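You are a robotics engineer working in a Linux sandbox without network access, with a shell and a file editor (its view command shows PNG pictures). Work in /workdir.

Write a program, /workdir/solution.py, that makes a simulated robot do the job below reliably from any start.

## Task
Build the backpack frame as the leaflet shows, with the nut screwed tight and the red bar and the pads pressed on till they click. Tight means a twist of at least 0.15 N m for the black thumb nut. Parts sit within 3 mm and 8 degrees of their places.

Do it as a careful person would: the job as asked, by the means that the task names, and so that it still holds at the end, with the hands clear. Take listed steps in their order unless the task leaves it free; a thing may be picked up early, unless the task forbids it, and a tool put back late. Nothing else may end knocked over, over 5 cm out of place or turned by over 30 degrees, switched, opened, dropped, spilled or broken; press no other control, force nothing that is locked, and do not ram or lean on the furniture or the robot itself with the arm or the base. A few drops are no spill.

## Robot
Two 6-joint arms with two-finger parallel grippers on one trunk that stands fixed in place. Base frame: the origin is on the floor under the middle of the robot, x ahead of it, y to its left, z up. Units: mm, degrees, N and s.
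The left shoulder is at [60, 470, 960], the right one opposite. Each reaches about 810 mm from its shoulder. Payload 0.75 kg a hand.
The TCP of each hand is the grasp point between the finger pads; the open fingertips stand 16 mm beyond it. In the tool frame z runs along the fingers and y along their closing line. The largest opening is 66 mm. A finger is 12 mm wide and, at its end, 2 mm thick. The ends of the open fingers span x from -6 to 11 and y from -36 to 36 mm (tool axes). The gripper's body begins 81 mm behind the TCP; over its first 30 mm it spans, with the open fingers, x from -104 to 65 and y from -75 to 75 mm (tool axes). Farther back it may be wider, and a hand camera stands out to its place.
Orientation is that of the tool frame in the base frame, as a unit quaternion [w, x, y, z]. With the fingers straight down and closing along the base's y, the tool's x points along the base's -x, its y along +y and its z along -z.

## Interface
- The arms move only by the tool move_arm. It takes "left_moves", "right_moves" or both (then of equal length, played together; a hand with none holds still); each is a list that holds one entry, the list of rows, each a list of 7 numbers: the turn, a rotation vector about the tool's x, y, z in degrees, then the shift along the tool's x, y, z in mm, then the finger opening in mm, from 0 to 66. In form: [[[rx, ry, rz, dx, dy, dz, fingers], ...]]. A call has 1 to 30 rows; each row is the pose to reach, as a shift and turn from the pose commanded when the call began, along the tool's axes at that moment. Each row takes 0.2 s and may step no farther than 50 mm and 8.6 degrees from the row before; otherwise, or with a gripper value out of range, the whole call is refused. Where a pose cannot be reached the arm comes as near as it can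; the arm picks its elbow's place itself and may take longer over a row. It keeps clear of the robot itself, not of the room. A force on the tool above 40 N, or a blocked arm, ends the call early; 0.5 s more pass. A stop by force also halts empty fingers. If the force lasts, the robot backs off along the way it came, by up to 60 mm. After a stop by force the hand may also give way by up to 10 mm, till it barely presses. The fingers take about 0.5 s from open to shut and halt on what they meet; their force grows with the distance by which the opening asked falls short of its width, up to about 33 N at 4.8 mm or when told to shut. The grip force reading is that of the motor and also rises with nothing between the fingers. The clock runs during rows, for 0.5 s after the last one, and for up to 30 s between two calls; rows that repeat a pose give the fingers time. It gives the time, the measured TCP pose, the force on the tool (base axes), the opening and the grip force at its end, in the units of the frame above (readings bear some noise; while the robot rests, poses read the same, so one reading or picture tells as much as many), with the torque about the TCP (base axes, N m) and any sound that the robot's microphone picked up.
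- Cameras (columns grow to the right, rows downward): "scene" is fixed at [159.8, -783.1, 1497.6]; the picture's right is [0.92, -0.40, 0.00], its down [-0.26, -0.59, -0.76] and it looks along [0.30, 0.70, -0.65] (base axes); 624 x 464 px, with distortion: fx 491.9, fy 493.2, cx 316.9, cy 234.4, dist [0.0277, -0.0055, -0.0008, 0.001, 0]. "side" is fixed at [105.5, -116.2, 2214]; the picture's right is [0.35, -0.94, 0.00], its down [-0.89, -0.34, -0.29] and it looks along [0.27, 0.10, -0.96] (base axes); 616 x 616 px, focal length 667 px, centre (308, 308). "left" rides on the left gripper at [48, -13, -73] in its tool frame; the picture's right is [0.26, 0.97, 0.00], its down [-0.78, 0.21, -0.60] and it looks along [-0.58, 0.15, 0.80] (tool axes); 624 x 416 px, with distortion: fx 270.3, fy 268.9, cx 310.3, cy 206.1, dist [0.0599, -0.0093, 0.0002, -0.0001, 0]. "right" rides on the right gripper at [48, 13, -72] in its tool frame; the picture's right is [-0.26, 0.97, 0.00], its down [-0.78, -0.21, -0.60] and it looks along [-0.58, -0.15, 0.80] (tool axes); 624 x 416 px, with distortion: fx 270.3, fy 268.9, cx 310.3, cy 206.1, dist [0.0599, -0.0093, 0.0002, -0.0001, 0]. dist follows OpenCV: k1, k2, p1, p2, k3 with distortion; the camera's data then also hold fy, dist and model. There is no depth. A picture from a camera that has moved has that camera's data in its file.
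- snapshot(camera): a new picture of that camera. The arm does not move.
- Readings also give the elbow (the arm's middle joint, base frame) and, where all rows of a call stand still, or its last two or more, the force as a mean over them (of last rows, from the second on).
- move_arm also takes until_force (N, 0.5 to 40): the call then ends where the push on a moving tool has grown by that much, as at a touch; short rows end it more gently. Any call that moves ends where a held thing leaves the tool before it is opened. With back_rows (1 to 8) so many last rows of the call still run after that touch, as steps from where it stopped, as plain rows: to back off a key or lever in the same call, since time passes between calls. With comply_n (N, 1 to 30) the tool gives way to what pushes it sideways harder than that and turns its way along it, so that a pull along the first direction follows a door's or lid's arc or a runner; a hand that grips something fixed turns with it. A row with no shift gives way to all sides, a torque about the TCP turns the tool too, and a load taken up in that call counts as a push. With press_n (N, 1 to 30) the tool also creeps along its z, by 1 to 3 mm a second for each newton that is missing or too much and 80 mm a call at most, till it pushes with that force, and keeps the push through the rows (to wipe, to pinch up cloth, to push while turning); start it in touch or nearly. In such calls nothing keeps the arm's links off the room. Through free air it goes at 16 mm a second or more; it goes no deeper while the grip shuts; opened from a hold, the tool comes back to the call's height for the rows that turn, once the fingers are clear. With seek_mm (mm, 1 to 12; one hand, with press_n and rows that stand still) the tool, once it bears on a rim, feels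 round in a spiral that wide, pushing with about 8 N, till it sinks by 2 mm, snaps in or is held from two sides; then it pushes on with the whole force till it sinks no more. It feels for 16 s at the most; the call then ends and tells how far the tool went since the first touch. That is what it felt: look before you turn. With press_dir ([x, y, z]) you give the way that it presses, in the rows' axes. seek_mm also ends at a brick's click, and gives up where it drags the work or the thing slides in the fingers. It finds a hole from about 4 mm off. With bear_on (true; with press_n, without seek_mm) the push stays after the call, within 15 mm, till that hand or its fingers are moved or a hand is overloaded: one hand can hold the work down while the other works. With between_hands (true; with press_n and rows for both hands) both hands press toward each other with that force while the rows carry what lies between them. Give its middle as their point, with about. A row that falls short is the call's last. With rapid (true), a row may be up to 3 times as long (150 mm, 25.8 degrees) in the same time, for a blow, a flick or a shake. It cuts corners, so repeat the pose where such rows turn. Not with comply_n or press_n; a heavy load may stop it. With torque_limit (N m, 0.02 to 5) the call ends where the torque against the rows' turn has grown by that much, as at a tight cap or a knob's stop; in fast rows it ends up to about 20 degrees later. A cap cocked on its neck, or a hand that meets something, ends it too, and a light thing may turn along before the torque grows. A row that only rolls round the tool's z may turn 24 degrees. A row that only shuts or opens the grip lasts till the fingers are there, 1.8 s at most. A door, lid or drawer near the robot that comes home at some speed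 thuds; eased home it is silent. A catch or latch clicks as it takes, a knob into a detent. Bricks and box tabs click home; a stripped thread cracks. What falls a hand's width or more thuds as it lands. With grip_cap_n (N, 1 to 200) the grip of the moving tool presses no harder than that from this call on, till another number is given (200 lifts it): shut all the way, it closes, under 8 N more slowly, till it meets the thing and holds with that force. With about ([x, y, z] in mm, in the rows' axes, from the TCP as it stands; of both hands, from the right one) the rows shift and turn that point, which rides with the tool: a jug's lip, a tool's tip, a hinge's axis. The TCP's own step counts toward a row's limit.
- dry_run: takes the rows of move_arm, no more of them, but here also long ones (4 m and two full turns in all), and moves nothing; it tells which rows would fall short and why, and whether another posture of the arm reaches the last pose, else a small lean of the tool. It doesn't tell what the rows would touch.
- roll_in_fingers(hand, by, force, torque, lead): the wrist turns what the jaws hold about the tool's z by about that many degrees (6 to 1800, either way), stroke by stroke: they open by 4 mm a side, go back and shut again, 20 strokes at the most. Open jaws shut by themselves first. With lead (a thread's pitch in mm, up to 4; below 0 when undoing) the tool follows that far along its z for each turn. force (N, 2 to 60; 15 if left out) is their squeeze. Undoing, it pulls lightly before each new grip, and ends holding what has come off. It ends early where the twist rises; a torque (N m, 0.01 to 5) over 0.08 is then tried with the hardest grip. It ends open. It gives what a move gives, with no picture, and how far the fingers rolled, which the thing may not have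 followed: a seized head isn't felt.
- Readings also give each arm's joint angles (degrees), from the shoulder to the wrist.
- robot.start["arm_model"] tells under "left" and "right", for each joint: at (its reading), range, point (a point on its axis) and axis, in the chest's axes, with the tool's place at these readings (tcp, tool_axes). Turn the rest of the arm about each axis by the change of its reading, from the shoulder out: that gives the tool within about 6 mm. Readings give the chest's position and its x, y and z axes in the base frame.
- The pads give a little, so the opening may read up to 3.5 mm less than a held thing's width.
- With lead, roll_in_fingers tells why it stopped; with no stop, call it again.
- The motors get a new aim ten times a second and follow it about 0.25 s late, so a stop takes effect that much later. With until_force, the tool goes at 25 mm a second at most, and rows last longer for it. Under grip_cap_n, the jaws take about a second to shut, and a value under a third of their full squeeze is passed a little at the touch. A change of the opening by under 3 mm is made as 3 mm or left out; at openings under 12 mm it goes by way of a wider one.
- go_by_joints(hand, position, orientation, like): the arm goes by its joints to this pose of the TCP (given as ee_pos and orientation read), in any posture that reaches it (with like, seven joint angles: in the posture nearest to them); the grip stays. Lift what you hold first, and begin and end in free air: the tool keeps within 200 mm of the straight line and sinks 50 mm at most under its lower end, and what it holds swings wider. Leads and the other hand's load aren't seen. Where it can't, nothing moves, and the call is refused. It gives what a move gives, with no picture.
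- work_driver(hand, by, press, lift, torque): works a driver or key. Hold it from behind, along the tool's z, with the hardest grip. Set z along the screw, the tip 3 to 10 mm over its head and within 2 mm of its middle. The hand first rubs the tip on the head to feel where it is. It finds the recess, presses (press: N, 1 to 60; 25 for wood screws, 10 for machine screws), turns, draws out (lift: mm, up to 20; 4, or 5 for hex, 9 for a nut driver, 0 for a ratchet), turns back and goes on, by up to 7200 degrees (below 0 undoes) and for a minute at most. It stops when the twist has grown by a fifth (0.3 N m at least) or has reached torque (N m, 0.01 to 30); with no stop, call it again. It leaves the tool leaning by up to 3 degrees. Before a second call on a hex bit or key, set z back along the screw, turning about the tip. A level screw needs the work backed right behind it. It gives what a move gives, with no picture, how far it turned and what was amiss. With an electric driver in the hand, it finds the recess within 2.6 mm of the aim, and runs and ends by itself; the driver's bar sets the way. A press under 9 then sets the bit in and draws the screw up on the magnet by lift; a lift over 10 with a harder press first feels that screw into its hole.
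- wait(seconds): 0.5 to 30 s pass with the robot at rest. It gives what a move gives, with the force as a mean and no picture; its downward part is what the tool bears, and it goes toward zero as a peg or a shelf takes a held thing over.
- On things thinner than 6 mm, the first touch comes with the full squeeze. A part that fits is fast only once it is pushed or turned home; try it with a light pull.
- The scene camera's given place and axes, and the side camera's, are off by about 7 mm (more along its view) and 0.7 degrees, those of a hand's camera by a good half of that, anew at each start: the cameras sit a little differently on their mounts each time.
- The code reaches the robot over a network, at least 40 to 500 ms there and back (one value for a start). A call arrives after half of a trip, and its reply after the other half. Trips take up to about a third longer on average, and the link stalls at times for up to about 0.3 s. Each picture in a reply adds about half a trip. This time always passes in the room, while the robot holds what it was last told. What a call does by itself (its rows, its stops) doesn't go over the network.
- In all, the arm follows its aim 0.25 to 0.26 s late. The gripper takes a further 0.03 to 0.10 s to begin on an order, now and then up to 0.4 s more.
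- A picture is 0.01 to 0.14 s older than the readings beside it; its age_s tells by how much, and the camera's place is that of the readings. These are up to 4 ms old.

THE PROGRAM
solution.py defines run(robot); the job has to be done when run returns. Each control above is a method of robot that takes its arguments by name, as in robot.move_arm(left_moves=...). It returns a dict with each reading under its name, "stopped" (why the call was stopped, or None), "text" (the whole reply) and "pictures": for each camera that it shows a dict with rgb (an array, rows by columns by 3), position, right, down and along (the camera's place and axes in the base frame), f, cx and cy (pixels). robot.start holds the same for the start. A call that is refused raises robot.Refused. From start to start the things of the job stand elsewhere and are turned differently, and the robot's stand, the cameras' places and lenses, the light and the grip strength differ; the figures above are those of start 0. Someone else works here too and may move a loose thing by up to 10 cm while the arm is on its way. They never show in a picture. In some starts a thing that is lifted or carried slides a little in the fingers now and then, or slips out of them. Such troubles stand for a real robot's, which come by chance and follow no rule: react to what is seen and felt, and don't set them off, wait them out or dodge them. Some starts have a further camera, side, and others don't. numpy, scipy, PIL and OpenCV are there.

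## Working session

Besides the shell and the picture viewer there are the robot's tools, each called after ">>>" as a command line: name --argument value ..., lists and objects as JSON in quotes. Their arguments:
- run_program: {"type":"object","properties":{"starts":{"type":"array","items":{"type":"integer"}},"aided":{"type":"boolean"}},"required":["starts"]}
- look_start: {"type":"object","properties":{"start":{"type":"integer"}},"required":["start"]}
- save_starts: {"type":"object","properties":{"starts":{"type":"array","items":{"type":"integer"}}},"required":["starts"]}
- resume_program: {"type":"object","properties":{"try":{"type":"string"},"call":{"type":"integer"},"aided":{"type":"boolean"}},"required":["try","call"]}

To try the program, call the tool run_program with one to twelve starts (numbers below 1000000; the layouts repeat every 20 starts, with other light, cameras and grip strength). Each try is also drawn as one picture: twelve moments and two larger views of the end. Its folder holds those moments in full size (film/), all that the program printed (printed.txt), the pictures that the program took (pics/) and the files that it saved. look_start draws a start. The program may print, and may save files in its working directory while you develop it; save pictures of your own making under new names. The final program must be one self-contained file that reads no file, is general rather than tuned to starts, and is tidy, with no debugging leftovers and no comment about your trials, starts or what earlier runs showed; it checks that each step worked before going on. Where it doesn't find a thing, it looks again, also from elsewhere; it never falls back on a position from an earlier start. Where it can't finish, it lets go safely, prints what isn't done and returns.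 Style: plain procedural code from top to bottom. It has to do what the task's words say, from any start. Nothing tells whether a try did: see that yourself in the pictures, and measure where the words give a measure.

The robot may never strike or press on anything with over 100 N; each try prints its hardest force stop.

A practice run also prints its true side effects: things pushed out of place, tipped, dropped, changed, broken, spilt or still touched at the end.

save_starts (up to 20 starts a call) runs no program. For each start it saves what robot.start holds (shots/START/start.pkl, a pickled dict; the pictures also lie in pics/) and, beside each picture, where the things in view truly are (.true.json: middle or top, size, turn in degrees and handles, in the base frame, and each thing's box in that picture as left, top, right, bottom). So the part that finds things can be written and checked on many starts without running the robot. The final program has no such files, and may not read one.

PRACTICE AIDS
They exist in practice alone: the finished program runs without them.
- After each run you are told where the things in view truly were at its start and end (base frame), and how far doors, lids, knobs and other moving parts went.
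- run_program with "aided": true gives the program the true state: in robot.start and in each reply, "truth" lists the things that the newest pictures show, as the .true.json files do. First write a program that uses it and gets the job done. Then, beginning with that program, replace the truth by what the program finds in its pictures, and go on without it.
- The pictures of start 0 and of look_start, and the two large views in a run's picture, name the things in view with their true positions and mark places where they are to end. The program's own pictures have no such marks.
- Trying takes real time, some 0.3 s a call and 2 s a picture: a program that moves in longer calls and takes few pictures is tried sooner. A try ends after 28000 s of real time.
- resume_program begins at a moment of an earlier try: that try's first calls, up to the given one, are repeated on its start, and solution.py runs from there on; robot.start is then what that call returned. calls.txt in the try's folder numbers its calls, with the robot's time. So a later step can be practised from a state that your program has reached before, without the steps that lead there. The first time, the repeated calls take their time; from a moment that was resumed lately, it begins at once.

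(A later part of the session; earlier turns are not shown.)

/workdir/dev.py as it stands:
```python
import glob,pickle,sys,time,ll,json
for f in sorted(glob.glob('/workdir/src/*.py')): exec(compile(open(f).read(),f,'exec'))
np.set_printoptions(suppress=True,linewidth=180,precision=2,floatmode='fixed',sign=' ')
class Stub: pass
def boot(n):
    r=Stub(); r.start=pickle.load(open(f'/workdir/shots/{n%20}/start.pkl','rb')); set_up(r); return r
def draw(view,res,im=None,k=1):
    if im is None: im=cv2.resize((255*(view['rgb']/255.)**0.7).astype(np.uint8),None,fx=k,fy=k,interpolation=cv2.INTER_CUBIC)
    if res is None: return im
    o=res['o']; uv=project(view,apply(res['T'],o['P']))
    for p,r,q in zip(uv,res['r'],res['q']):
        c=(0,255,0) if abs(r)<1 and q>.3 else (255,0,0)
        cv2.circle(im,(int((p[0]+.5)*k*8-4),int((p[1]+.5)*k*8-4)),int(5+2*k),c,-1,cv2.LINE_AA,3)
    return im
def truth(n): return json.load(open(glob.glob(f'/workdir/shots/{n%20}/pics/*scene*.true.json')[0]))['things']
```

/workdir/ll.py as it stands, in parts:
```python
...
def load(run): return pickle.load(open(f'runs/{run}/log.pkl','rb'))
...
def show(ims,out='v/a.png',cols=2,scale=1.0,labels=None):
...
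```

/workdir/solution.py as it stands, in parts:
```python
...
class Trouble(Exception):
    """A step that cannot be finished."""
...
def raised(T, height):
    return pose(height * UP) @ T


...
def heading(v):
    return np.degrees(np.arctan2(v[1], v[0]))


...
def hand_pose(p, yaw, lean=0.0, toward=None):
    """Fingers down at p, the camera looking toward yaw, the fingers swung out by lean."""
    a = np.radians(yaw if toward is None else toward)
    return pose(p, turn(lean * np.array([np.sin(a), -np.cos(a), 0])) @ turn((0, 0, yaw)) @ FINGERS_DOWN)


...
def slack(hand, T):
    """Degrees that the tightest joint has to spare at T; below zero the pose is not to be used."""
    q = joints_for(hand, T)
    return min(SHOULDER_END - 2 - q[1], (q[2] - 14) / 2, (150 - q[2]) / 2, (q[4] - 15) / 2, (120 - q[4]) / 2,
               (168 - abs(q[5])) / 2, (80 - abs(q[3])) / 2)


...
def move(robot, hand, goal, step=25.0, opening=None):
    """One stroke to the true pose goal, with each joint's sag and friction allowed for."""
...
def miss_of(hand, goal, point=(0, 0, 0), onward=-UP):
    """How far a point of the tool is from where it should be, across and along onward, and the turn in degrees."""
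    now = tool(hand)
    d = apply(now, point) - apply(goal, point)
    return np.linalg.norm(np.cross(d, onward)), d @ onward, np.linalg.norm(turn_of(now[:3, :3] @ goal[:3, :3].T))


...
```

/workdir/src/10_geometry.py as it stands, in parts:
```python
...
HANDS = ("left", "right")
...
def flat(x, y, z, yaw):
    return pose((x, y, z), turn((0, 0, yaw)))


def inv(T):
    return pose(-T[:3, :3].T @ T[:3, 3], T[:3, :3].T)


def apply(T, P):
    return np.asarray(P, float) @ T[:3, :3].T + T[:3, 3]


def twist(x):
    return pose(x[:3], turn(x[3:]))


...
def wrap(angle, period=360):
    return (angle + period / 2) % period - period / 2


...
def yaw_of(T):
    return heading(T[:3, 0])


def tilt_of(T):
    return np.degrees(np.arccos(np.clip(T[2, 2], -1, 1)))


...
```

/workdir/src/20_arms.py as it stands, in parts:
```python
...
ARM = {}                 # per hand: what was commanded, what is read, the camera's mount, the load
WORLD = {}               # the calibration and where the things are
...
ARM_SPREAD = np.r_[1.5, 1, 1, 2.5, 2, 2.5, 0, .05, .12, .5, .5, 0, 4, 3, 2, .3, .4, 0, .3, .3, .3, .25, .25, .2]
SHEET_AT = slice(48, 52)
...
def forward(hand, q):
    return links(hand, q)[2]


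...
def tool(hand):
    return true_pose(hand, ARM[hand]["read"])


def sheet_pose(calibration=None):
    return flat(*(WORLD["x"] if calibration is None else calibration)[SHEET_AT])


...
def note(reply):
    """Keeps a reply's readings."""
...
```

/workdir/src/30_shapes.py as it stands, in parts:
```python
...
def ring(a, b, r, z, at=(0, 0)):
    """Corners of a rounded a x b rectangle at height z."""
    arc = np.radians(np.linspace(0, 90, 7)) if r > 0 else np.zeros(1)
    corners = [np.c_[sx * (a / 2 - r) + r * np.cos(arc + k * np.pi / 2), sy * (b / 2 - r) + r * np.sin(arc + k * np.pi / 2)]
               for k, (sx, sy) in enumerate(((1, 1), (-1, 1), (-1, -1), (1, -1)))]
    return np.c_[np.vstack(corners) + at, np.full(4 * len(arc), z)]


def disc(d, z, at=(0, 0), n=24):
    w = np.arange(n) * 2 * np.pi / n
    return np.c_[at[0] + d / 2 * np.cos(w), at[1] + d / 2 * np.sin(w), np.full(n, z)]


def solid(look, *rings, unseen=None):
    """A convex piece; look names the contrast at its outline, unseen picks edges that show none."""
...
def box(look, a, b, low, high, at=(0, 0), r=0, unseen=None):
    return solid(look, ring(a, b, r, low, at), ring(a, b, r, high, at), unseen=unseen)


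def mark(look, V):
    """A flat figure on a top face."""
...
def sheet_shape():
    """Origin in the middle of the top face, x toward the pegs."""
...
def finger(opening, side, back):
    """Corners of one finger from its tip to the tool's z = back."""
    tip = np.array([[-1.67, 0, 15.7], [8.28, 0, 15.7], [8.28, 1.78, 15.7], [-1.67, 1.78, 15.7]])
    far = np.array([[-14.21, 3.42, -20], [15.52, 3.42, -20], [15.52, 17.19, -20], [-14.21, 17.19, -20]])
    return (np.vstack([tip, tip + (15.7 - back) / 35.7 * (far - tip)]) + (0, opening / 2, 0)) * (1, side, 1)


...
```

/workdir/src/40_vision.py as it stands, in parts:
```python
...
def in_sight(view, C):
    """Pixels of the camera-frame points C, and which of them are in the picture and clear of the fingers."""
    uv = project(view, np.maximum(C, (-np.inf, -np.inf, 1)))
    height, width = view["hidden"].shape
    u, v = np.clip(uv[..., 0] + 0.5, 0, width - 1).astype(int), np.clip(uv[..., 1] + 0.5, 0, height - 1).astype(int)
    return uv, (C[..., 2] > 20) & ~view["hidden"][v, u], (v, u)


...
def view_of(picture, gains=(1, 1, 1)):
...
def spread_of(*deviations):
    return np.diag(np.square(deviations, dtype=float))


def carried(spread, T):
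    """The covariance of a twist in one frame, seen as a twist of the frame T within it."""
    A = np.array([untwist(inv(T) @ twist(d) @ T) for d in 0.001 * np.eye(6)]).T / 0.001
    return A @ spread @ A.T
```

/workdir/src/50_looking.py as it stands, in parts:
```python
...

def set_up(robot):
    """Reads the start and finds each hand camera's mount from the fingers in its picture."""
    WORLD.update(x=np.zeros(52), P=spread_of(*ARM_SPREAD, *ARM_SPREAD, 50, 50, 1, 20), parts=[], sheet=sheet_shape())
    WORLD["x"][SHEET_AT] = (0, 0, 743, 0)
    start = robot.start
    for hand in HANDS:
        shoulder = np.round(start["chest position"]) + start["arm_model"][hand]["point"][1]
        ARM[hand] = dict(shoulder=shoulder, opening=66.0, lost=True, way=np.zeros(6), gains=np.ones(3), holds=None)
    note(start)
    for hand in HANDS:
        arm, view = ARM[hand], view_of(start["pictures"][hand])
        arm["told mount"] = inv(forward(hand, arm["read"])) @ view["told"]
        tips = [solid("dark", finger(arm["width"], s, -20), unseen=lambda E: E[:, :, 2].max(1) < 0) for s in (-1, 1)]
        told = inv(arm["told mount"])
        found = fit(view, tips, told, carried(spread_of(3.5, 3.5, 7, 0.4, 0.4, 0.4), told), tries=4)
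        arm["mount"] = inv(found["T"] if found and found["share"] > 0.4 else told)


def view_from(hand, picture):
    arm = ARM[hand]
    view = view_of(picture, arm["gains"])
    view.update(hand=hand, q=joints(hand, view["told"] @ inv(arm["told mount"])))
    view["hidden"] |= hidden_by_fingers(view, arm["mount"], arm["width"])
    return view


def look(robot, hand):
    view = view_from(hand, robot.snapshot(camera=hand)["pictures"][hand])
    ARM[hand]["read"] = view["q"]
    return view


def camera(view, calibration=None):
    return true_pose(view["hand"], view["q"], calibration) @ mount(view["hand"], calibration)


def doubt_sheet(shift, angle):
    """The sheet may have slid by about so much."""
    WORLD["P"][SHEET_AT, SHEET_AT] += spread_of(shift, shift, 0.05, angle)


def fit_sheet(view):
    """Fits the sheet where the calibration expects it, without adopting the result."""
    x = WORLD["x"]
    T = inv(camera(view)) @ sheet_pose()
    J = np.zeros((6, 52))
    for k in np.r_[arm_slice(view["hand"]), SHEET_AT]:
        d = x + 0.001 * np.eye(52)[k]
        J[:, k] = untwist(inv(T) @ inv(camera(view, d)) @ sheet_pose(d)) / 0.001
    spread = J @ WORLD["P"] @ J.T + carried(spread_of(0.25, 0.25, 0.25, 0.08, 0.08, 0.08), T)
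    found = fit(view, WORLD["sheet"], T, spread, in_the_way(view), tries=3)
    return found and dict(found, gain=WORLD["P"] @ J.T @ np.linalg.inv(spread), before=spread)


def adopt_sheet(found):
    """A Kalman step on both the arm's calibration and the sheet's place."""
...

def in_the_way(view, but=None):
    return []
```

```bash
cd /workdir && cat >> src/30_shapes.py <<'E'
def stay_shape():
    rings = [disc(d, x, (0, 5), 16)[:, [2, 0, 1]] for d, x in ((6.8, -125), (9.7, -121.8), (9.7, 121.8), (6.8, 125))]
    return [solid("copper", *rings)]


def bar_shape():
    """The arrow points along -y."""
    top = np.vstack([ring(155.8, 33.9, 0, 16)[:2], ring(155.8, 33.9, 4.5, 16)[14:]])
    return [mark("red", top), mark("white", [(0, -10.6, 16), (15.9, 9.9, 16), (-15.9, 9.9, 16)]), box(None, 154, 32, 0, 15.9)]


def plate_shape():
    slots = [mark("hole", ring(6.25, 26, 0, 5, (x, 0))) for x in (-66, 66)]
    return [box("teal", 169.3, 47.5, 0, 5, r=18), mark("hole", ring(15.3, 15.3, 0, 5))] + slots


def nut_shape():
    return [solid("black", disc(25.1, 0.3), disc(25.1, 10.7), disc(23, 11.7)), mark("dark", disc(8.5, 11.7, n=12))]


def pad_shape(a, b, height, r, edge):
    levels = ((1.1, 0), (0, 1.8), (0, height - edge), (0.3 * edge, height - 0.3 * edge), (edge, height))
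    return [solid("foam", *[ring(a - 2 * inset, b - 2 * inset, r - inset, z) for inset, z in levels])]


# Each kind of part has its origin in the middle of its underside and x along its length.
KINDS = {
    "stay": dict(shape=stay_shape(), size=(250, 10, 10), corner=0, colour="copper", count=2, hand="right", lies=756),
    "bar": dict(shape=bar_shape(), size=(156, 34, 16), corner=2, colour="red", count=1, hand="left", lies=747),
    "plate": dict(shape=plate_shape(), size=(170, 48, 5), corner=18, colour="teal", count=1, hand="left", lies=755),
    "lumbar pad": dict(shape=pad_shape(73.8, 45.7, 21.5, 10.1, 3.3), size=(74, 46, 22), corner=10, colour="dark", count=1, hand="left", lies=746),
    "shoulder pad": dict(shape=pad_shape(65.3, 31.3, 17.2, 9.5, 2.3), size=(66, 32, 18), corner=10, colour="dark", count=2, hand="left", lies=746),
    "nut": dict(shape=nut_shape(), size=(25, 25, 12), corner=12.5, colour="dark", count=1, hand="left", lies=746),
}
SHEET = dict(shape=sheet_shape(), size=(300, 180, 3), corner=22, colour="sheet", lies=740)


E
cat > src/45_maps.py <<'E'
# ---------------------------------------------------------------- the table seen from above

CELL, MAP_CORNER, MAP_SIZE = 2.0, np.array([200.0, -760.0]), (350, 760)
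MAP_XY = np.stack(np.meshgrid(*map(np.arange, MAP_SIZE), indexing="ij"), -1) * CELL + MAP_CORNER
MAT_HUE = (-0.37, -0.18)     # log(red / green) and log(blue / green) where the sheet is grey


def hues(colour):
    light = np.log(cv2.GaussianBlur(colour, (0, 0), 0.8) + 0.01)
    return light[..., 0] - light[..., 1], light[..., 2] - light[..., 1]


def white_balance(view):
    a, b = hues(view["colour"])
    mat = (np.abs(a - MAT_HUE[0]) < 0.2) & (np.abs(b - MAT_HUE[1]) < 0.15) & (view["colour"].mean(2) > 0.25)
    if mat.sum() < 2000:
        return np.ones(3)
    return np.exp([MAT_HUE[0] - np.median(a[mat]), 0, MAT_HUE[1] - np.median(b[mat])])


def classes(view):
    """For each colour, a picture that is 1 where it shows."""
    if "classes" not in view:
        a, b = hues(view["colour"])
        mat = (a > -0.6) & (a < -0.16) & (b > -0.35) & (b < -0.04)
        wood = (a > 0.08) & (a < 0.34) & (b > -0.46) & (b < -0.15)
        light = view["colour"].mean(2)
        ground = light[(mat | wood) & ~view["hidden"]]
        light = light / (np.percentile(ground, 65) if len(ground) > 3000 else 0.6)
        grey = np.hypot(a - 0.01, b - 0.02) < 0.15
        copper = cv2.morphologyEx(np.uint8((a > 0.1) & (a < 0.75) & (b < -0.5)), cv2.MORPH_CLOSE, np.ones((7, 7)))
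        view["classes"] = dict(mat=mat, wood=wood & (light > 0.5), sheet=grey & (light > 1.05), copper=copper, red=(a > 0.6) & (b > -0.25),
                               teal=(a < -0.6) & (b > -0.12), dark=grey & (light < 1.05) | (light < 0.33) & (np.abs(a) < 0.5) & ~mat)
    return view["classes"]


def from_above(view, colour, z):
    """The map of one colour on the level z: 1 or 0 where this view shows it, nan elsewhere."""
    if z not in view.setdefault("levels", {}):
        view["levels"][z] = in_sight(view, apply(inv(camera(view)), np.dstack([MAP_XY, np.full(MAP_SIZE, z)])))[1:]
    seen, pixels = view["levels"][z]
    return np.where(seen, np.float32(classes(view)[colour][pixels]), np.float32("nan"))


def footprint(kind, T, grow=0.0):
    a, b, _ = kind["size"]
    return apply(T, ring(a + 2 * grow, b + 2 * grow, max(kind["corner"] + grow, 0), 0))[:, :2]


def painted(outlines):
    """A map that is set inside the convex outlines."""
    image = np.zeros(MAP_SIZE, np.uint8)
    for points in outlines:
        cells = np.round((np.asarray(points)[:, :2] - MAP_CORNER) / CELL)[:, ::-1].astype(np.int32)
        cv2.fillConvexPoly(image, cv2.convexHull(cells), 1)
    return image > 0


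def at_cells(image, xy):
    cells = np.clip(np.round((xy - MAP_CORNER) / CELL).astype(int), 0, np.subtract(MAP_SIZE, 1))
    return image[cells[..., 0], cells[..., 1]]


def likely_places(views, kind, taken, count):
    """Flat poses at which a kind's footprint best matches its colour, away from the outlines taken."""
    a, b, height = kind["size"]
    levels = [kind["lies"] + height * share for share in ((0.3, 0.7) if height > 10 else (0.8,))]
    stack = np.array([from_above(view, kind["colour"], z) for view in views for z in levels])
    seen = np.isfinite(stack).sum(0)
    shown = np.where(seen > 0, np.nansum(stack, 0) > 0.7 * seen, 0.3)
    shown = np.float32(np.where(painted(taken), 0, shown))
    reach = int(np.hypot(a, b) / 2 / CELL) + 8
    x, y = np.mgrid[-reach:reach + 1, -reach:reach + 1] * CELL
    best, best_yaw = np.full(MAP_SIZE, -1.0), np.zeros(MAP_SIZE)
    for yaw in np.arange(0, 180, 180 if a == b else np.clip(np.degrees(0.5 * b / a), 2, 8)):
        c, s, r = np.cos(np.radians(yaw)), np.sin(np.radians(yaw)), kind["corner"]
        out = np.hypot(np.maximum(np.abs(c * x + s * y) - a / 2 + r, 0), np.maximum(np.abs(c * y - s * x) - b / 2 + r, 0)) - r
        inside, around = out <= 0, (out > 3) & (out < 11)
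        score = cv2.filter2D(shown, -1, np.float32(inside / inside.sum() - around / around.sum()))
        best, best_yaw = np.maximum(score, best), np.where(score > best, yaw, best_yaw)
    places = []
    while len(places) < count and best.max() > 0.4:
        cell = np.unravel_index(best.argmax(), MAP_SIZE)
        places.append(flat(*MAP_XY[cell], kind["lies"], best_yaw[cell]))
        best[painted([footprint(kind, places[-1], -0.2 * b)])] = -1
    return places


E
python - <<'E'
s=open('/workdir/src/50_looking.py').read()
a=s.index('def set_up(');b=s.index('def view_from(')
s=s[:a]+'''def set_up(robot):
    start = robot.start
    WORLD.update(x=np.zeros(52), P=spread_of(*ARM_SPREAD, *ARM_SPREAD, 0, 0, 1, 0), parts=[], views=[])
    for hand in HANDS:
        shoulder = np.round(start["chest position"]) + start["arm_model"][hand]["point"][1]
        ARM[hand] = dict(shoulder=shoulder, opening=66.0, lost=True, way=np.zeros(6), holds=None)
    note(start)
    for hand in HANDS:
        arm, view = ARM[hand], view_of(start["pictures"][hand])
        arm["mount"] = arm["told mount"] = inv(forward(hand, arm["read"])) @ view["told"]
        arm["gains"] = white_balance(view)
        find_mount(hand, start["pictures"][hand])


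def find_mount(hand, picture):
    """Finds the camera's place on the hand from the open fingers in its picture."""
    arm = ARM[hand]
    tips = [solid("dark", finger(arm["width"], s, -20), unseen=lambda E: E[:, :, 2].max(1) < 0) for s in (-1, 1)]
    told = inv(arm["told mount"])
    found = fit(view_of(picture), tips, told, carried(spread_of(3.5, 3.5, 7, 0.4, 0.4, 0.4), told), tries=5)
    if found and found["met"] > arm.get("mount met", 20):
        arm.update({"mount": inv(found["T"]), "mount met": found["met"]})


'''+s[b:]
s=s.replace('WORLD["sheet"]','SHEET["shape"]')
s=s[:s.index('def in_the_way(')]+'''def place_of(part):
    if part["state"] == "held":
        return tool(part["hand"]) @ part["pose"]
    return sheet_pose() @ part["pose"] if part["state"] == "fitted" else part["pose"]


def in_the_way(view, but=SHEET):
    """The other things that may hide an outline, in the camera's frame."""
    things = [(part["shape"], place_of(part)) for part in WORLD["parts"] if part is not but]
    if but is not SHEET:
        things.append((SHEET["shape"], sheet_pose()))
    return [(shape, inv(camera(view)) @ T) for shape, T in things]


def fit_part(view, part, tries=2):
    T = inv(camera(view)) @ place_of(part)
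    own = part["state"] == "held" and part["hand"] == view["hand"]
    spread = part["spread"] + carried(spread_of(0.4, 0.4, 0.4, 0.12, 0.12, 0.12), T) * (0.01 if own else 1)
    found = fit(view, part["shape"], T, spread, in_the_way(view, part), tries)
    return found and dict(found, gain=part["spread"] @ np.linalg.inv(spread), before=spread)


def adopt_part(part, found, share=0.6):
    if not found or found["share"] < share or found["met"] < 8:
        return False
    part["pose"] = part["pose"] @ twist(found["gain"] @ found["x"])
    part["spread"] = part["spread"] - found["gain"] @ (found["before"] - found["spread"]) @ found["gain"].T
    part["spread"] += spread_of(0.3, 0.3, 0.3, 0.6, 0.6, 0.3)
    return True


def coverage(view, kind, T):
    """The share of a thing's rim that a view shows."""
    a, b, height = kind["size"]
    t = np.linspace(-0.5, 0.5, 7)[:, None]
    rim = np.vstack([t * (a, 0, 0) + (0, s * b / 2, height) for s in (-1, 1)] + [t * (0, b, 0) + (s * a / 2, 0, height) for s in (-1, 1)])
    return in_sight(view, apply(inv(camera(view)) @ T, rim))[1].mean()


def find_sheet(view):
    """Searches a whole view for the sheet, either way round."""
    x, P, found = WORLD["x"].copy(), WORLD["P"].copy(), []
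    for T in likely_places([view], SHEET, [], 3):
        for yaw in (yaw_of(T), yaw_of(T) + 180):
            WORLD.update(x=np.r_[x[:48], T[0, 3], T[1, 3], x[50] or 743, wrap(yaw)], P=P.copy())
            doubt_sheet(15, 5)
            f = fit_sheet(view)
            if f and f["share"] > 0.8 and f["met"] > 70:
                found.append((f, WORLD["x"], WORLD["P"]))
    f, WORLD["x"], WORLD["P"] = max(found, key=lambda c: c[0]["met"], default=(None, x, P))
    return adopt_sheet(f)


def find_parts(views, names):
    """Searches the views for the parts of these kinds that are still missing."""
    for name, kind in KINDS.items():
        missing = kind["count"] - sum(part["name"] == name for part in WORLD["parts"])
        if name not in names or not missing:
            continue
        taken = [footprint(part, place_of(part), 2) for part in WORLD["parts"] if part["colour"] == kind["colour"]]
        if kind["colour"] == "dark":
            taken += [apply(sheet_pose(), piece["V"]) for piece in SHEET["shape"][1:]]
        found = []
        for T in likely_places(views, kind, taken, missing + 3):
            ways = [confirmed(views, name, T @ flat(0, 0, 0, yaw)) for yaw in ((0, 180) if name == "bar" else (0,))]
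            found += sorted(filter(None, ways), key=lambda part: -part["score"])[:1]
        for part in sorted(found, key=lambda part: -part["score"]):
            beside = [other for other in WORLD["parts"] if np.linalg.norm(place_of(other)[:3, 3] - part["pose"][:3, 3]) < 16]
            if missing and not beside:
                WORLD["parts"].append(part)
                missing -= 1


def confirmed(views, name, T):
    """A loose part near T if its outline shows there in the best views, else None."""
    kind = KINDS[name]
    pitch = np.degrees(8 / kind["size"][0])
    roll = 1e-3 if name == "stay" else np.degrees(6 / kind["size"][1])
    part = dict(kind, name=name, state="loose", pose=T, spread=spread_of(4, 4, 4, roll, pitch, 1e-3 if name == "nut" else pitch))
    shares = []
    for view in sorted(views, key=lambda view: -coverage(view, kind, T))[:3]:
        if coverage(view, kind, T) > (0.35 if shares else 0.55):
            found = fit_part(view, part, tries=3)
            adopt_part(part, found)
            shares.append(found["share"] if found else 0)
    part["score"] = np.mean(shares) if shares else 0
    print('      cand', name, T[:2, 3], round(yaw_of(T)), np.array(shares), part["pose"][:3, 3], round(tilt_of(part["pose"])))
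    return part if part["score"] > 0.72 else None


'''
open('/workdir/src/50_looking.py','w').write(s)
E
cat > t.py <<'E'
exec(open('dev.py').read())
for n in range(20):
    r=boot(n); tr=truth(n); S=[t for t in tr if 'sheet' in t['name']][0]['centre']
    t=time.time()
    v=view_from('right',r.start['pictures']['right']); ok=find_sheet(v)
    print(n,ok,WORLD['x'][SHEET_AT]-[*S[:2],743,-90],[round(ARM[h].get('mount met',0)) for h in HANDS],ARM['left']['gains'],round(time.time()-t,1))
E
python t.py
```

```text
0 True [  8.92 -19.92   0.02  -4.33] [83, 91] [ 0.97  1.00  0.98] 0.9
1 True [ 15.80 -17.17   0.04  -3.20] [112, 100] [ 1.01  1.00  0.94] 0.5
2 True [-0.38 -4.89  0.03 -0.59] [97, 102] [ 0.97  1.00  0.97] 1.1
3 True [-0.21 -7.75  0.05 -1.58] [99, 100] [ 1.06  1.00  0.92] 0.9
4 True [-4.88  6.55  0.01  2.58] [100, 92] [ 0.97  1.00  0.98] 0.8
5 True [ 1.53 -3.52  0.00 -0.14] [90, 101] [ 1.05  1.00  0.94] 0.9
6 True [-2.89  2.53 -0.06  0.78] [102, 107] [ 1.02  1.00  0.96] 1.1
7 True [-2.10 -6.23 -0.04 -1.81] [88, 103] [ 1.03  1.00  0.98] 0.9
8 False [-570.00  -80.00 -743.00   90.00] [96, 93] [ 1.01  1.00  0.96] 0.9
9 True [-2.64  4.08 -0.10  1.16] [91, 96] [ 1.10  1.00  0.93] 0.5
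10 True [ 1.27 -4.60  0.05 -0.80] [77, 106] [ 1.01  1.00  0.91] 0.9
11 True [ 0.16 -6.78  0.03 -1.80] [91, 102] [ 0.97  1.00  0.98] 0.8
12 True [-1.85  0.83 -0.03 -0.70] [93, 90] [ 0.97  1.00  0.94] 0.8
13 True [ 7.57 -4.05 -0.14  0.07] [112, 103] [ 0.91  1.00  1.01] 0.7
14 True [ 2.31  1.50  0.00  0.91] [106, 116] [ 1.01  1.00  0.95] 0.9
15 True [-1.14 -2.59 -0.01 -0.38] [84, 93] [ 0.98  1.00  0.95] 1.0
16 True [-7.12 -0.78 -0.01  0.78] [72, 101] [ 1.02  1.00  0.98] 0.7
17 True [ 7.47 -5.63  0.13  0.01] [90, 88] [ 1.04  1.00  0.92] 0.9
18 True [ 4.30 -6.13 -0.06 -3.04] [101, 101] [ 1.05  1.00  0.93] 0.9
19 True [  0.07 -17.43  -0.07  -4.64] [83, 95] [ 0.95  1.00  1.03] 0.9
```

```bash
cd /workdir && cat > src/60_survey.py <<'E'
# ---------------------------------------------------------------- getting about and looking round

CLEAR = 825.0     # the height at which empty fingers pass over everything on the table


def travel(robot, hand, goal, clear=CLEAR, opening=None):
    """Up, across and down to goal."""
    now = tool(hand)
    if np.linalg.norm((goal - now)[:2, 3]) > 15 or miss_of(hand, goal)[2] > 10:
        if now[2, 3] < clear - 3:
            move(robot, hand, raised(now, clear - now[2, 3]), 15)
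        if goal[2, 3] < clear - 3:
            move(robot, hand, raised(goal, clear - goal[2, 3]), opening=opening)
    return move(robot, hand, goal, 25 if goal[2, 3] > clear - 3 else 12, opening)


def bearing(hand, p):
    return heading(np.subtract(p[:2], ARM[hand]["shoulder"][:2]))


def vantage(hand, target, distance, yaw, lean=0):
    """A pose from which the camera sees target just beyond the fingertips, leaning out as far as the reach needs."""
    for out in range(lean, 61, 5):
        T = hand_pose((0, 0, 0), yaw, out, bearing(hand, target))
        T[:3, 3] = target - T[:3, :3] @ (48 - 0.25 * distance, 0, distance - 73)
        T[:3, 3] = np.maximum(T[:3, 3], (290, -np.inf, CLEAR - 10 + max(out - 25, 0)))
        if slack(hand, T) > 1:
            return T
    return None


def look_at(robot, hand, target, distance, yaw, lean=0):
    """A view of target with open fingers, or None if the arm has no place for it."""
    T = vantage(hand, np.asarray(target, float), distance, yaw, lean)
    if T is None:
        return None
    travel(robot, hand, T, opening=66)
    return look(robot, hand)


def park(robot, hand):
    shoulder = ARM[hand]["shoulder"]
    travel(robot, hand, hand_pose((380, shoulder[1] * 0.85, 930), 0), opening=ARM[hand]["opening"])


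def see_sheet(view):
    """Updates the sheet from a view; if it is not where it was, searches the whole view."""
    return view is not None and (adopt_sheet(fit_sheet(view)) or find_sheet(view))


def first_find_sheet(robot):
    for hand in ("right", "left"):
        if find_sheet(view_from(hand, robot.start["pictures"][hand])):
            return
    for x, y in ((500, 0), (500, -150), (500, 150), (400, 0), (600, 0)):
        view = look_at(robot, "right", (x, y, 743), 330, 10)
        if view and find_sheet(view):
            return
    raise Trouble("the frame sheet was not found")


def calibrate(robot, hand):
    """Looks at the sheet from several sides, which calibrates this arm."""
    side = 1 if hand == "left" else -1
    good = 0
    for k, (along, across, distance, yaw, lean) in enumerate((
            (40, -30, 290, 45, 0), (20, -90, 230, -10, 0), (60, 0, 170, -65, 5), (0, 20, 190, 20, 25), (80, -20, 160, 95, 0),
            (0, 0, 260, -30, 10), (40, 0, 220, 60, 15))):
        target = apply(sheet_pose(), (0, 0, 0)) + (across, side * along, 0)
        view = look_at(robot, hand, target, distance, bearing(hand, target) + side * yaw, lean)
        if view and k == 0:
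            find_mount(hand, view)
        if see_sheet(view):
            WORLD["views"].append(view)
            good += 1
        if good == 5:
            return
    if good < 3:
        raise Trouble(f"the {hand} camera does not make out the frame sheet")


def lacking(names):
    return [name for name in names if sum(part["name"] == name for part in WORLD["parts"]) < KINDS[name]["count"]]


def survey(robot, hand):
    """Looks over this hand's side of the table till all of its parts are found."""
    names = [name for name in KINDS if KINDS[name]["hand"] == hand]
    side, middle = 1 if hand == "left" else -1, sheet_pose()[:3, 3]
    rounds = (((90, 290, 0), (-30, 290, 0), (-150, 290, 0), (-80, 400, 70)), ((-120, 150, -60), (-120, 450, 60), (60, 200, -70), (60, 430, 40)),
              ((-130, 0, -30), (0, 0, 0), (130, 100, 0), (0, 300, -90), (-160, 300, 90)))
    views = []
    for spots in rounds:
        for x, y, yaw in spots:
            views += filter(None, [look_at(robot, hand, middle + (x, side * y, 0), 290, side * yaw)])
        find_parts(views, names)
        if not lacking(names):
            WORLD["views"] += views
            return
    raise Trouble("not found: " + ", ".join(lacking(names)))


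E
cat > dev_start.py <<'E'
import pickle, time, base64, zlib, traceback
np.set_printoptions(suppress=True,linewidth=170,precision=2,floatmode='fixed',sign=' ')
class Rec:
    def __init__(s,robot): s.r=robot; s.start=robot.start; s.Refused=robot.Refused; s.log=[]; s.n=globals().get('CALL0',0); s.truth=None
    def __getattr__(s,name):
        def f(**k):
            rep=getattr(s.r,name)(**k); s.n+=1
            if rep.get('truth') and name=='snapshot': s.truth=rep['truth']
            s.log.append((s.n,name,k,dict(rep),state(False) if name=='snapshot' else None))
            if name!='snapshot':
                x=[l for l in rep['text'].split('\n') if not l.startswith(('left_','right_','chest','t:','left joints','right joints')) and l.strip()]
                if x or rep.get('stopped'): print('   <',s.n,name,rep.get('stopped'),x)
            return rep
        return f
def state(full=True):
    W={k:v for k,v in WORLD.items() if k!='views'}
    return pickle.dumps((W if full else {k:W[k] for k in('x','P','parts') if k in W},ARM))
def check(robot,name):
    pickle.dump((robot.n,state()),open(f'state_{name}.pkl','wb')); print('checkpoint',name,robot.n)
def restore(robot):
    W,A=pickle.loads(zlib.decompress(base64.b64decode(STATE))); WORLD.update(W); ARM.update(A); WORLD['views']=[]
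    for p in WORLD['parts']: p.update(KINDS[p['name']])
def run(robot):
    robot=Rec(robot)
    try: main(robot)
    except Exception: print(traceback.format_exc())
    finally: pickle.dump(robot.log,open('log.pkl','wb'))
E
cat > mk.sh <<'E'
#!/bin/bash
# usage: mk.sh [exp.py [state.pkl]]
cat src/*.py > solution.py
if [ -n "$2" ]; then python - "$2" >> solution.py <<'P'
import pickle,sys,zlib,base64
n,s=pickle.load(open(sys.argv[1],'rb')); print('CALL0=%d\nSTATE=%r'%(n,base64.b64encode(zlib.compress(s)))); print('resume at call',n,file=sys.stderr)
P
fi
if [ -n "$1" ]; then cat dev_start.py $1 >> solution.py; fi
python -m py_compile solution.py
E
cat > exp.py <<'E'
def main(robot):
    set_up(robot); first_find_sheet(robot); print(WORLD['x'][SHEET_AT])
    park(robot,'left')
    calibrate(robot,'right'); print(WORLD['x'][SHEET_AT])
    survey(robot,'right'); park(robot,'right')
    calibrate(robot,'left'); print(WORLD['x'][SHEET_AT])
    survey(robot,'left')
    for p in WORLD['parts']: print(p['name'],p['pose'][:3,3],round(yaw_of(p['pose'])),round(tilt_of(p['pose'])),round(p['score'],2))
    print(WORLD['x'][:24],WORLD['x'][24:48],sep='\n')
    check(robot,'surveyed')
E
./mk.sh exp.py
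```

```text
(no output)
```

>>> run_program --starts '[18,8]' --aided true

```text
start 18: the program ran to its end; ended at 91 s after 49 calls; force stops 0; side effects: none; picture: runs/009_start18/film.png
truly, at the start (base frame, mm): frame stay middle [491.0, -273.0, 761.0], turned 106.0 degrees; frame stay middle [507.0, -331.0, 761.0], turned 106.0 degrees; teal hip plate middle [580.0, 450.0, 758.0], turned -90.0 degrees; red top bar middle [585.0, 365.0, 756.0], turned -90.0 degrees; black thumb nut middle [471.0, 309.0, 752.0], turned 166.0 degrees; shoulder pad middle [448.0, 453.0, 757.0], turned -90.0 degrees; shoulder pad middle [385.0, 453.0, 757.0], turned -90.0 degrees; lumbar pad middle [382.0, 297.0, 756.0], turned 171.0 degrees; pad board middle [520.0, 405.0, 748.0], turned -90.0 degrees; backpack frame sheet middle [520.0, 130.0, 755.0], turned -90.0 degrees; stay board middle [499.0, -303.0, 750.0], turned -74.0 degrees
truly, at the end (base frame, mm): frame stay middle [491.0, -273.0, 761.0], turned 106.0 degrees; frame stay middle [507.0, -331.0, 761.0], turned 106.0 degrees; teal hip plate middle [580.0, 450.0, 758.0], turned -90.0 degrees; red top bar middle [585.0, 365.0, 756.0], turned -90.0 degrees; black thumb nut middle [471.0, 309.0, 752.0], turned 166.0 degrees; shoulder pad middle [448.0, 453.0, 757.0], turned -90.0 degrees; shoulder pad middle [385.0, 453.0, 757.0], turned -90.0 degrees; lumbar pad middle [382.0, 297.0, 756.0], turned 171.0 degrees; stay board middle [499.0, -303.0, 750.0], turned -74.0 degrees; pad board middle [520.0, 405.0, 748.0], turned -90.0 degrees; teal cord lock barrel middle [660.0, -595.0, 764.0], turned -90.0 degrees; lining middle [876.0, 437.0, 759.0], its own corners [[847.0, 498.0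, 741.0], [773.0, 376.0, 752.0], [960.0, 433.0, 741.0], [882.0, 556.0, 741.0]], 30% lying open; red cord lock barrel middle [720.0, -595.0, 764.0], turned -90.0 degrees; barrel block middle [720.0, -595.0, 746.0], turned -90.0 degrees
3.48 -90.06]
      cand bar [ 584.00  366.00] 0 [ 0.91  0.99  0.97] [ 580.42  366.19  749.33] 0
      cand bar [ 584.00  366.00] 180 [ 0.83  0.79  0.77] [ 580.28  365.97  748.79] 1
      cand bar [ 510.00  366.00] 0 [ 0.34  0.35  0.73] [ 513.08  365.89  748.41] 2
      cand bar [ 510.00  366.00] 180 [ 0.34  0.34  0.74] [ 512.63  365.87  748.39] 2
      cand plate [ 578.00  452.00] 0 [ 1.00  1.00  1.00] [ 576.47  450.77  756.90] 1
      cand lumbar pad [ 380.00  296.00] 80 [ 0.64] [ 379.21  297.92  742.92] 6
      cand lumbar pad [ 444.00  456.00] 112 [ 0.24  0.30  0.21] [ 444.00  456.00  746.00] 0
      cand lumbar pad [ 382.00  454.00] 112 [ 0.26  0.39] [ 382.00  454.00  746.00] 0
      cand lumbar pad [ 394.00  462.00] 88 [ 0.43  0.55] [ 394.00  462.00  746.00] 0
      cand shoulder pad [ 446.00  454.00] 88 [ 0.99  0.97  0.96] [ 446.48  454.76  744.35] 3
      cand shoulder pad [ 384.00  454.00] 96 [ 0.93  0.55] [ 386.31  454.83  746.83] 12
      cand shoulder pad [ 384.00  294.00] 72 [ 0.43] [ 384.00  294.00  746.00] 0
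      cand shoulder pad [ 374.00  300.00] 80 [ 0.44] [ 374.00  300.00  746.00] 0
      cand shoulder pad [ 436.00  458.00] 64 [ 0.32  0.22  0.53] [ 436.00  458.00  746.00] 0
      cand nut [ 468.00  310.00] 0 [ 0.99] [ 467.66  311.70  744.78] 27
      cand nut [ 334.00  594.00] 0 [ 0.24  0.13] [ 334.00  594.00  746.00] 0
      cand nut [ 586.00  592.00] 0 [ 0.17  0.18] [ 586.00  592.00  746.00] 0
      cand nut [ 612.00  592.00] 0 [ 0.16  0.18] [ 612.00  592.00  746.00] 0
      cand lumbar pad [ 380.00  296.00] 80 [ 0.86  0.62] [ 379.86  296.58  739.65] 5
      cand lumbar pad [ 290.00  238.00] 32 [ 0.12] [ 290.00  238.00  746.00] 0
      cand lumbar pad [ 208.00  176.00] 48 [] [ 208.00  176.00  746.00] 0
      cand lumbar pad [ 366.00  300.00] 112 [ 0.24  0.20] [ 366.00  300.00  746.00] 0
stay [ 490.20 -276.99  756.32] 15 0 1.0
stay [ 505.59 -334.41  757.08] 15 1 0.99
bar [ 580.42  366.19  749.33] 0 0 0.96
plate [ 576.47  450.77  756.90] 0 1 1.0
shoulder pad [ 446.48  454.76  744.35] 90 3 0.97
shoulder pad [ 386.31  454.83  746.83] 91 12 0.74
nut [ 467.66  311.70  744.78] 1 27 0.99
lumbar pad [ 379.86  296.58  739.65] 80 5 0.74
[-0.04  0.20 -0.58 -0.01  2.03  4.41  0.00 -0.01  0.02 -0.05  0.16  0.00  0.96  1.88 -0.86  0.08  0.03  0.00  0.08 -0.70  0.02  0.12 -0.02  0.03]
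[-1.00 -0.48 -0.39  3.33  1.32 -2.48  0.00  0.02  0.09  0.09  0.21  0.00  0.57 -2.05 -1.04  0.11  0.17  0.00  0.05 -0.21  0.03  0.02 -0.00 -0.02]
checkpoint surveyed 49

start 8: the program ran to its end; ended at 141 s after 61 calls; force stops 0; side effects: none; picture: runs/009_start8/film.png
truly, at the start (base frame, mm): frame stay middle [558.0, -279.0, 761.0], turned 78.0 degrees; frame stay middle [545.0, -338.0, 761.0], turned 78.0 degrees; teal hip plate middle [630.0, 400.0, 758.0], turned -90.0 degrees; red top bar middle [635.0, 315.0, 756.0], turned -90.0 degrees; black thumb nut middle [518.0, 293.0, 754.0], turned 90.0 degrees; shoulder pad middle [498.0, 403.0, 757.0], turned -90.0 degrees; shoulder pad middle [411.0, 471.0, 753.0], turned 101.0 degrees; lumbar pad middle [427.0, 272.0, 759.0], turned 96.0 degrees; backpack frame sheet middle [570.0, 80.0, 755.0], turned -90.0 degrees; pad board middle [570.0, 355.0, 748.0], turned -90.0 degrees; stay board middle [551.0, -310.0, 750.0], turned -102.0 degrees
truly, at the end (base frame, mm): frame stay middle [558.0, -279.0, 761.0], turned 78.0 degrees; frame stay middle [545.0, -338.0, 761.0], turned 78.0 degrees; teal hip plate middle [630.0, 400.0, 758.0], turned -90.0 degrees; red top bar middle [635.0, 315.0, 756.0], turned -90.0 degrees; black thumb nut middle [518.0, 293.0, 754.0], turned 90.0 degrees; shoulder pad middle [498.0, 403.0, 757.0], turned -90.0 degrees; shoulder pad middle [411.0, 471.0, 753.0], turned 101.0 degrees; lumbar pad middle [427.0, 272.0, 759.0], turned 96.0 degrees; stay board middle [551.0, -310.0, 750.0], turned -102.0 degrees; pad board middle [570.0, 355.0, 748.0], turned -90.0 degrees; backpack frame sheet middle [570.0, 80.0, 755.0], turned -90.0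 degrees; teal cord lock barrel middle [710.0, -645.0, 764.0], turned -90.0 degrees
 398.00  746.00] 0
      cand lumbar pad [ 428.00  472.00] 96 [ 0.40  0.41] [ 428.00  472.00  746.00] 0
      cand shoulder pad [ 418.00  464.00] 104 [ 0.55  0.64] [ 419.06  464.79  742.98] 7
      cand shoulder pad [ 506.00  396.00] 88 [ 1.00  0.92  0.98] [ 506.57  396.70  743.84] 4
      cand shoulder pad [ 428.00  468.00] 80 [ 0.41  0.29] [ 428.00  468.00  746.00] 0
      cand shoulder pad [ 496.00  400.00] 112 [ 1.00  0.92  0.98] [ 506.15  396.83  744.43] 4
      cand shoulder pad [ 516.00  394.00] 120 [ 0.24  0.24  0.36] [ 516.00  394.00  746.00] 0
      cand nut [ 416.00  486.00] 0 [ 0.39  0.29] [ 416.00  486.00  746.00] 0
      cand nut [ 492.00  536.00] 0 [ 0.12  0.06] [ 492.00  536.00  746.00] 0
      cand nut [ 420.00  444.00] 0 [ 0.26  0.24] [ 420.00  444.00  746.00] 0
      cand nut [ 524.00  536.00] 0 [ 0.15  0.06] [ 524.00  536.00  746.00] 0
      cand shoulder pad [ 418.00  464.00] 104 [ 0.55  0.64  0.88] [ 418.67  464.99  740.11] 4
      cand shoulder pad [ 838.00 -722.00] 104 [] [ 838.00 -722.00  746.00] 0
      cand shoulder pad [ 842.00 -760.00] 88 [] [ 842.00 -760.00  746.00] 0
      cand shoulder pad [ 326.00  166.00] 48 [ 0.13] [ 326.00  166.00  746.00] 0
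      cand nut [ 738.00 -710.00] 0 [ 0.70] [ 738.00 -710.00  746.00] 0
      cand nut [ 416.00  486.00] 0 [ 0.39  0.29  0.26] [ 416.00  486.00  746.00] 0
      cand nut [ 832.00 -704.00] 0 [ 0.49] [ 832.00 -704.00  746.00] 0
      cand nut [ 420.00  444.00] 0 [ 0.26  0.24] [ 420.00  444.00  746.00] 0
      cand shoulder pad [ 420.00  464.00] 104 [ 0.54  0.64  0.48] [ 419.34  464.72  743.26] 7
      cand shoulder pad [ 838.00 -722.00] 104 [] [ 838.00 -722.00  746.00] 0
      cand shoulder pad [ 842.00 -760.00] 88 [] [ 842.00 -760.00  746.00] 0
      cand shoulder pad [ 326.00  166.00] 48 [ 0.13] [ 326.00  166.00  746.00] 0
      cand nut [ 738.00 -710.00] 0 [ 0.70] [ 738.00 -710.00  746.00] 0
      cand nut [ 524.00  286.00] 0 [ 1.00  1.00  1.00] [ 524.59  285.82  748.41] 0
      cand nut [ 416.00  486.00] 0 [ 0.39  0.29  0.26] [ 416.00  486.00  746.00] 0
      cand nut [ 422.00  446.00] 0 [ 0.29  0.27  0.26] [ 422.00  446.00  746.00] 0
Traceback (most recent call last):
  File "solution.py", line 978, in run
    try: main(robot)
         ~~~~^^^^^^^
  File "solution.py", line 987, in main
    survey(robot,'left')
    ~~~~~~^^^^^^^^^^^^^^
  File "solution.py", line 951, in survey
    raise Trouble("not found: " + ", ".join(lacking(names)))
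<run_path>.Trouble: not found: shoulder pad
```

```bash
cd /workdir && wc -l src/* && cat >> dev.py <<'E'
def replay(run):
    """views of a recorded run, with the final calibration"""
    L=pickle.load(open(f'/workdir/runs/{run}/log.pkl','rb')); V=[]
    for n,name,k,rep,st in L:
        if name=='snapshot':
            W,A=pickle.loads(st); WORLD.update(W); ARM.update(A); v=view_from(k['camera'],rep['pictures'][k['camera']]); v['n']=n; v['state']=st; v['truth']=rep.get('truth'); V.append(v)
    return V
def at(v):
    W,A=pickle.loads(v['state']); WORLD.update(W); ARM.update(A); ARM[v['hand']]['read']=v['q']
def bright(v): return (255*np.clip(v['rgb']/np.percentile(v['rgb'],99.5),0,1)**.8).astype(np.uint8)
E
cat > t.py <<'E'
exec(open('dev.py').read())
V=replay('009_start8'); ims=[]
left=[v for v in V if v['hand']=='left']
WORLD['parts']=[]
for v in left[5:14]:
    im=bright(v)
    for name,T in(('shoulder pad',flat(418,464,746,104)),('shoulder pad',flat(506,396,748,90)),('lumbar pad',flat(433,266,748,6))):
        p=dict(KINDS[name],name=name,state='loose',pose=T,spread=spread_of(4,4,4,10,10,6))
        f=fit_part(v,p,4); im=draw(v,f,im)
        if f: print(v['n'],name,round(f['share'],2),round(f['met']),f['x'])
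    ims.append(im)
ll.show(ims,cols=3)
E
python t.py
```

```text
   95 src/10_geometry.py
  219 src/20_arms.py
  106 src/30_shapes.py
  181 src/40_vision.py
   88 src/45_maps.py
  162 src/50_looking.py
  102 src/60_survey.py
  953 total
38 shoulder pad 1.0 40 [ 1.53 -0.49 -4.47 -3.63 -0.05 -0.84]
40 shoulder pad 0.56 20 [-2.09  0.38 -0.79  2.53 -2.16  0.02]
40 shoulder pad 0.92 29 [-0.46  0.38 -2.29 -0.29 -0.30 -0.32]
40 lumbar pad 0.72 31 [ 1.60 -0.64 -1.16 -2.45  2.58 -1.49]
42 shoulder pad 0.64 25 [-0.01 -1.47 -2.08  2.38  9.09 -3.31]
42 shoulder pad 0.98 17 [-0.08  0.78 -0.93 -1.32  1.70 -1.16]
44 shoulder pad 0.9 10 [-0.30 -0.03  0.01 -1.84  1.58 -0.84]
44 lumbar pad 0.97 41 [ 0.23  1.46 -2.39  3.60  1.96 -0.97]
46 shoulder pad 0.86 21 [-0.05  0.52 -2.81  4.49  3.27 -5.76]
52 lumbar pad 0.61 20 [ 2.07 -0.34  0.31  0.34 -0.83 -0.96]
```

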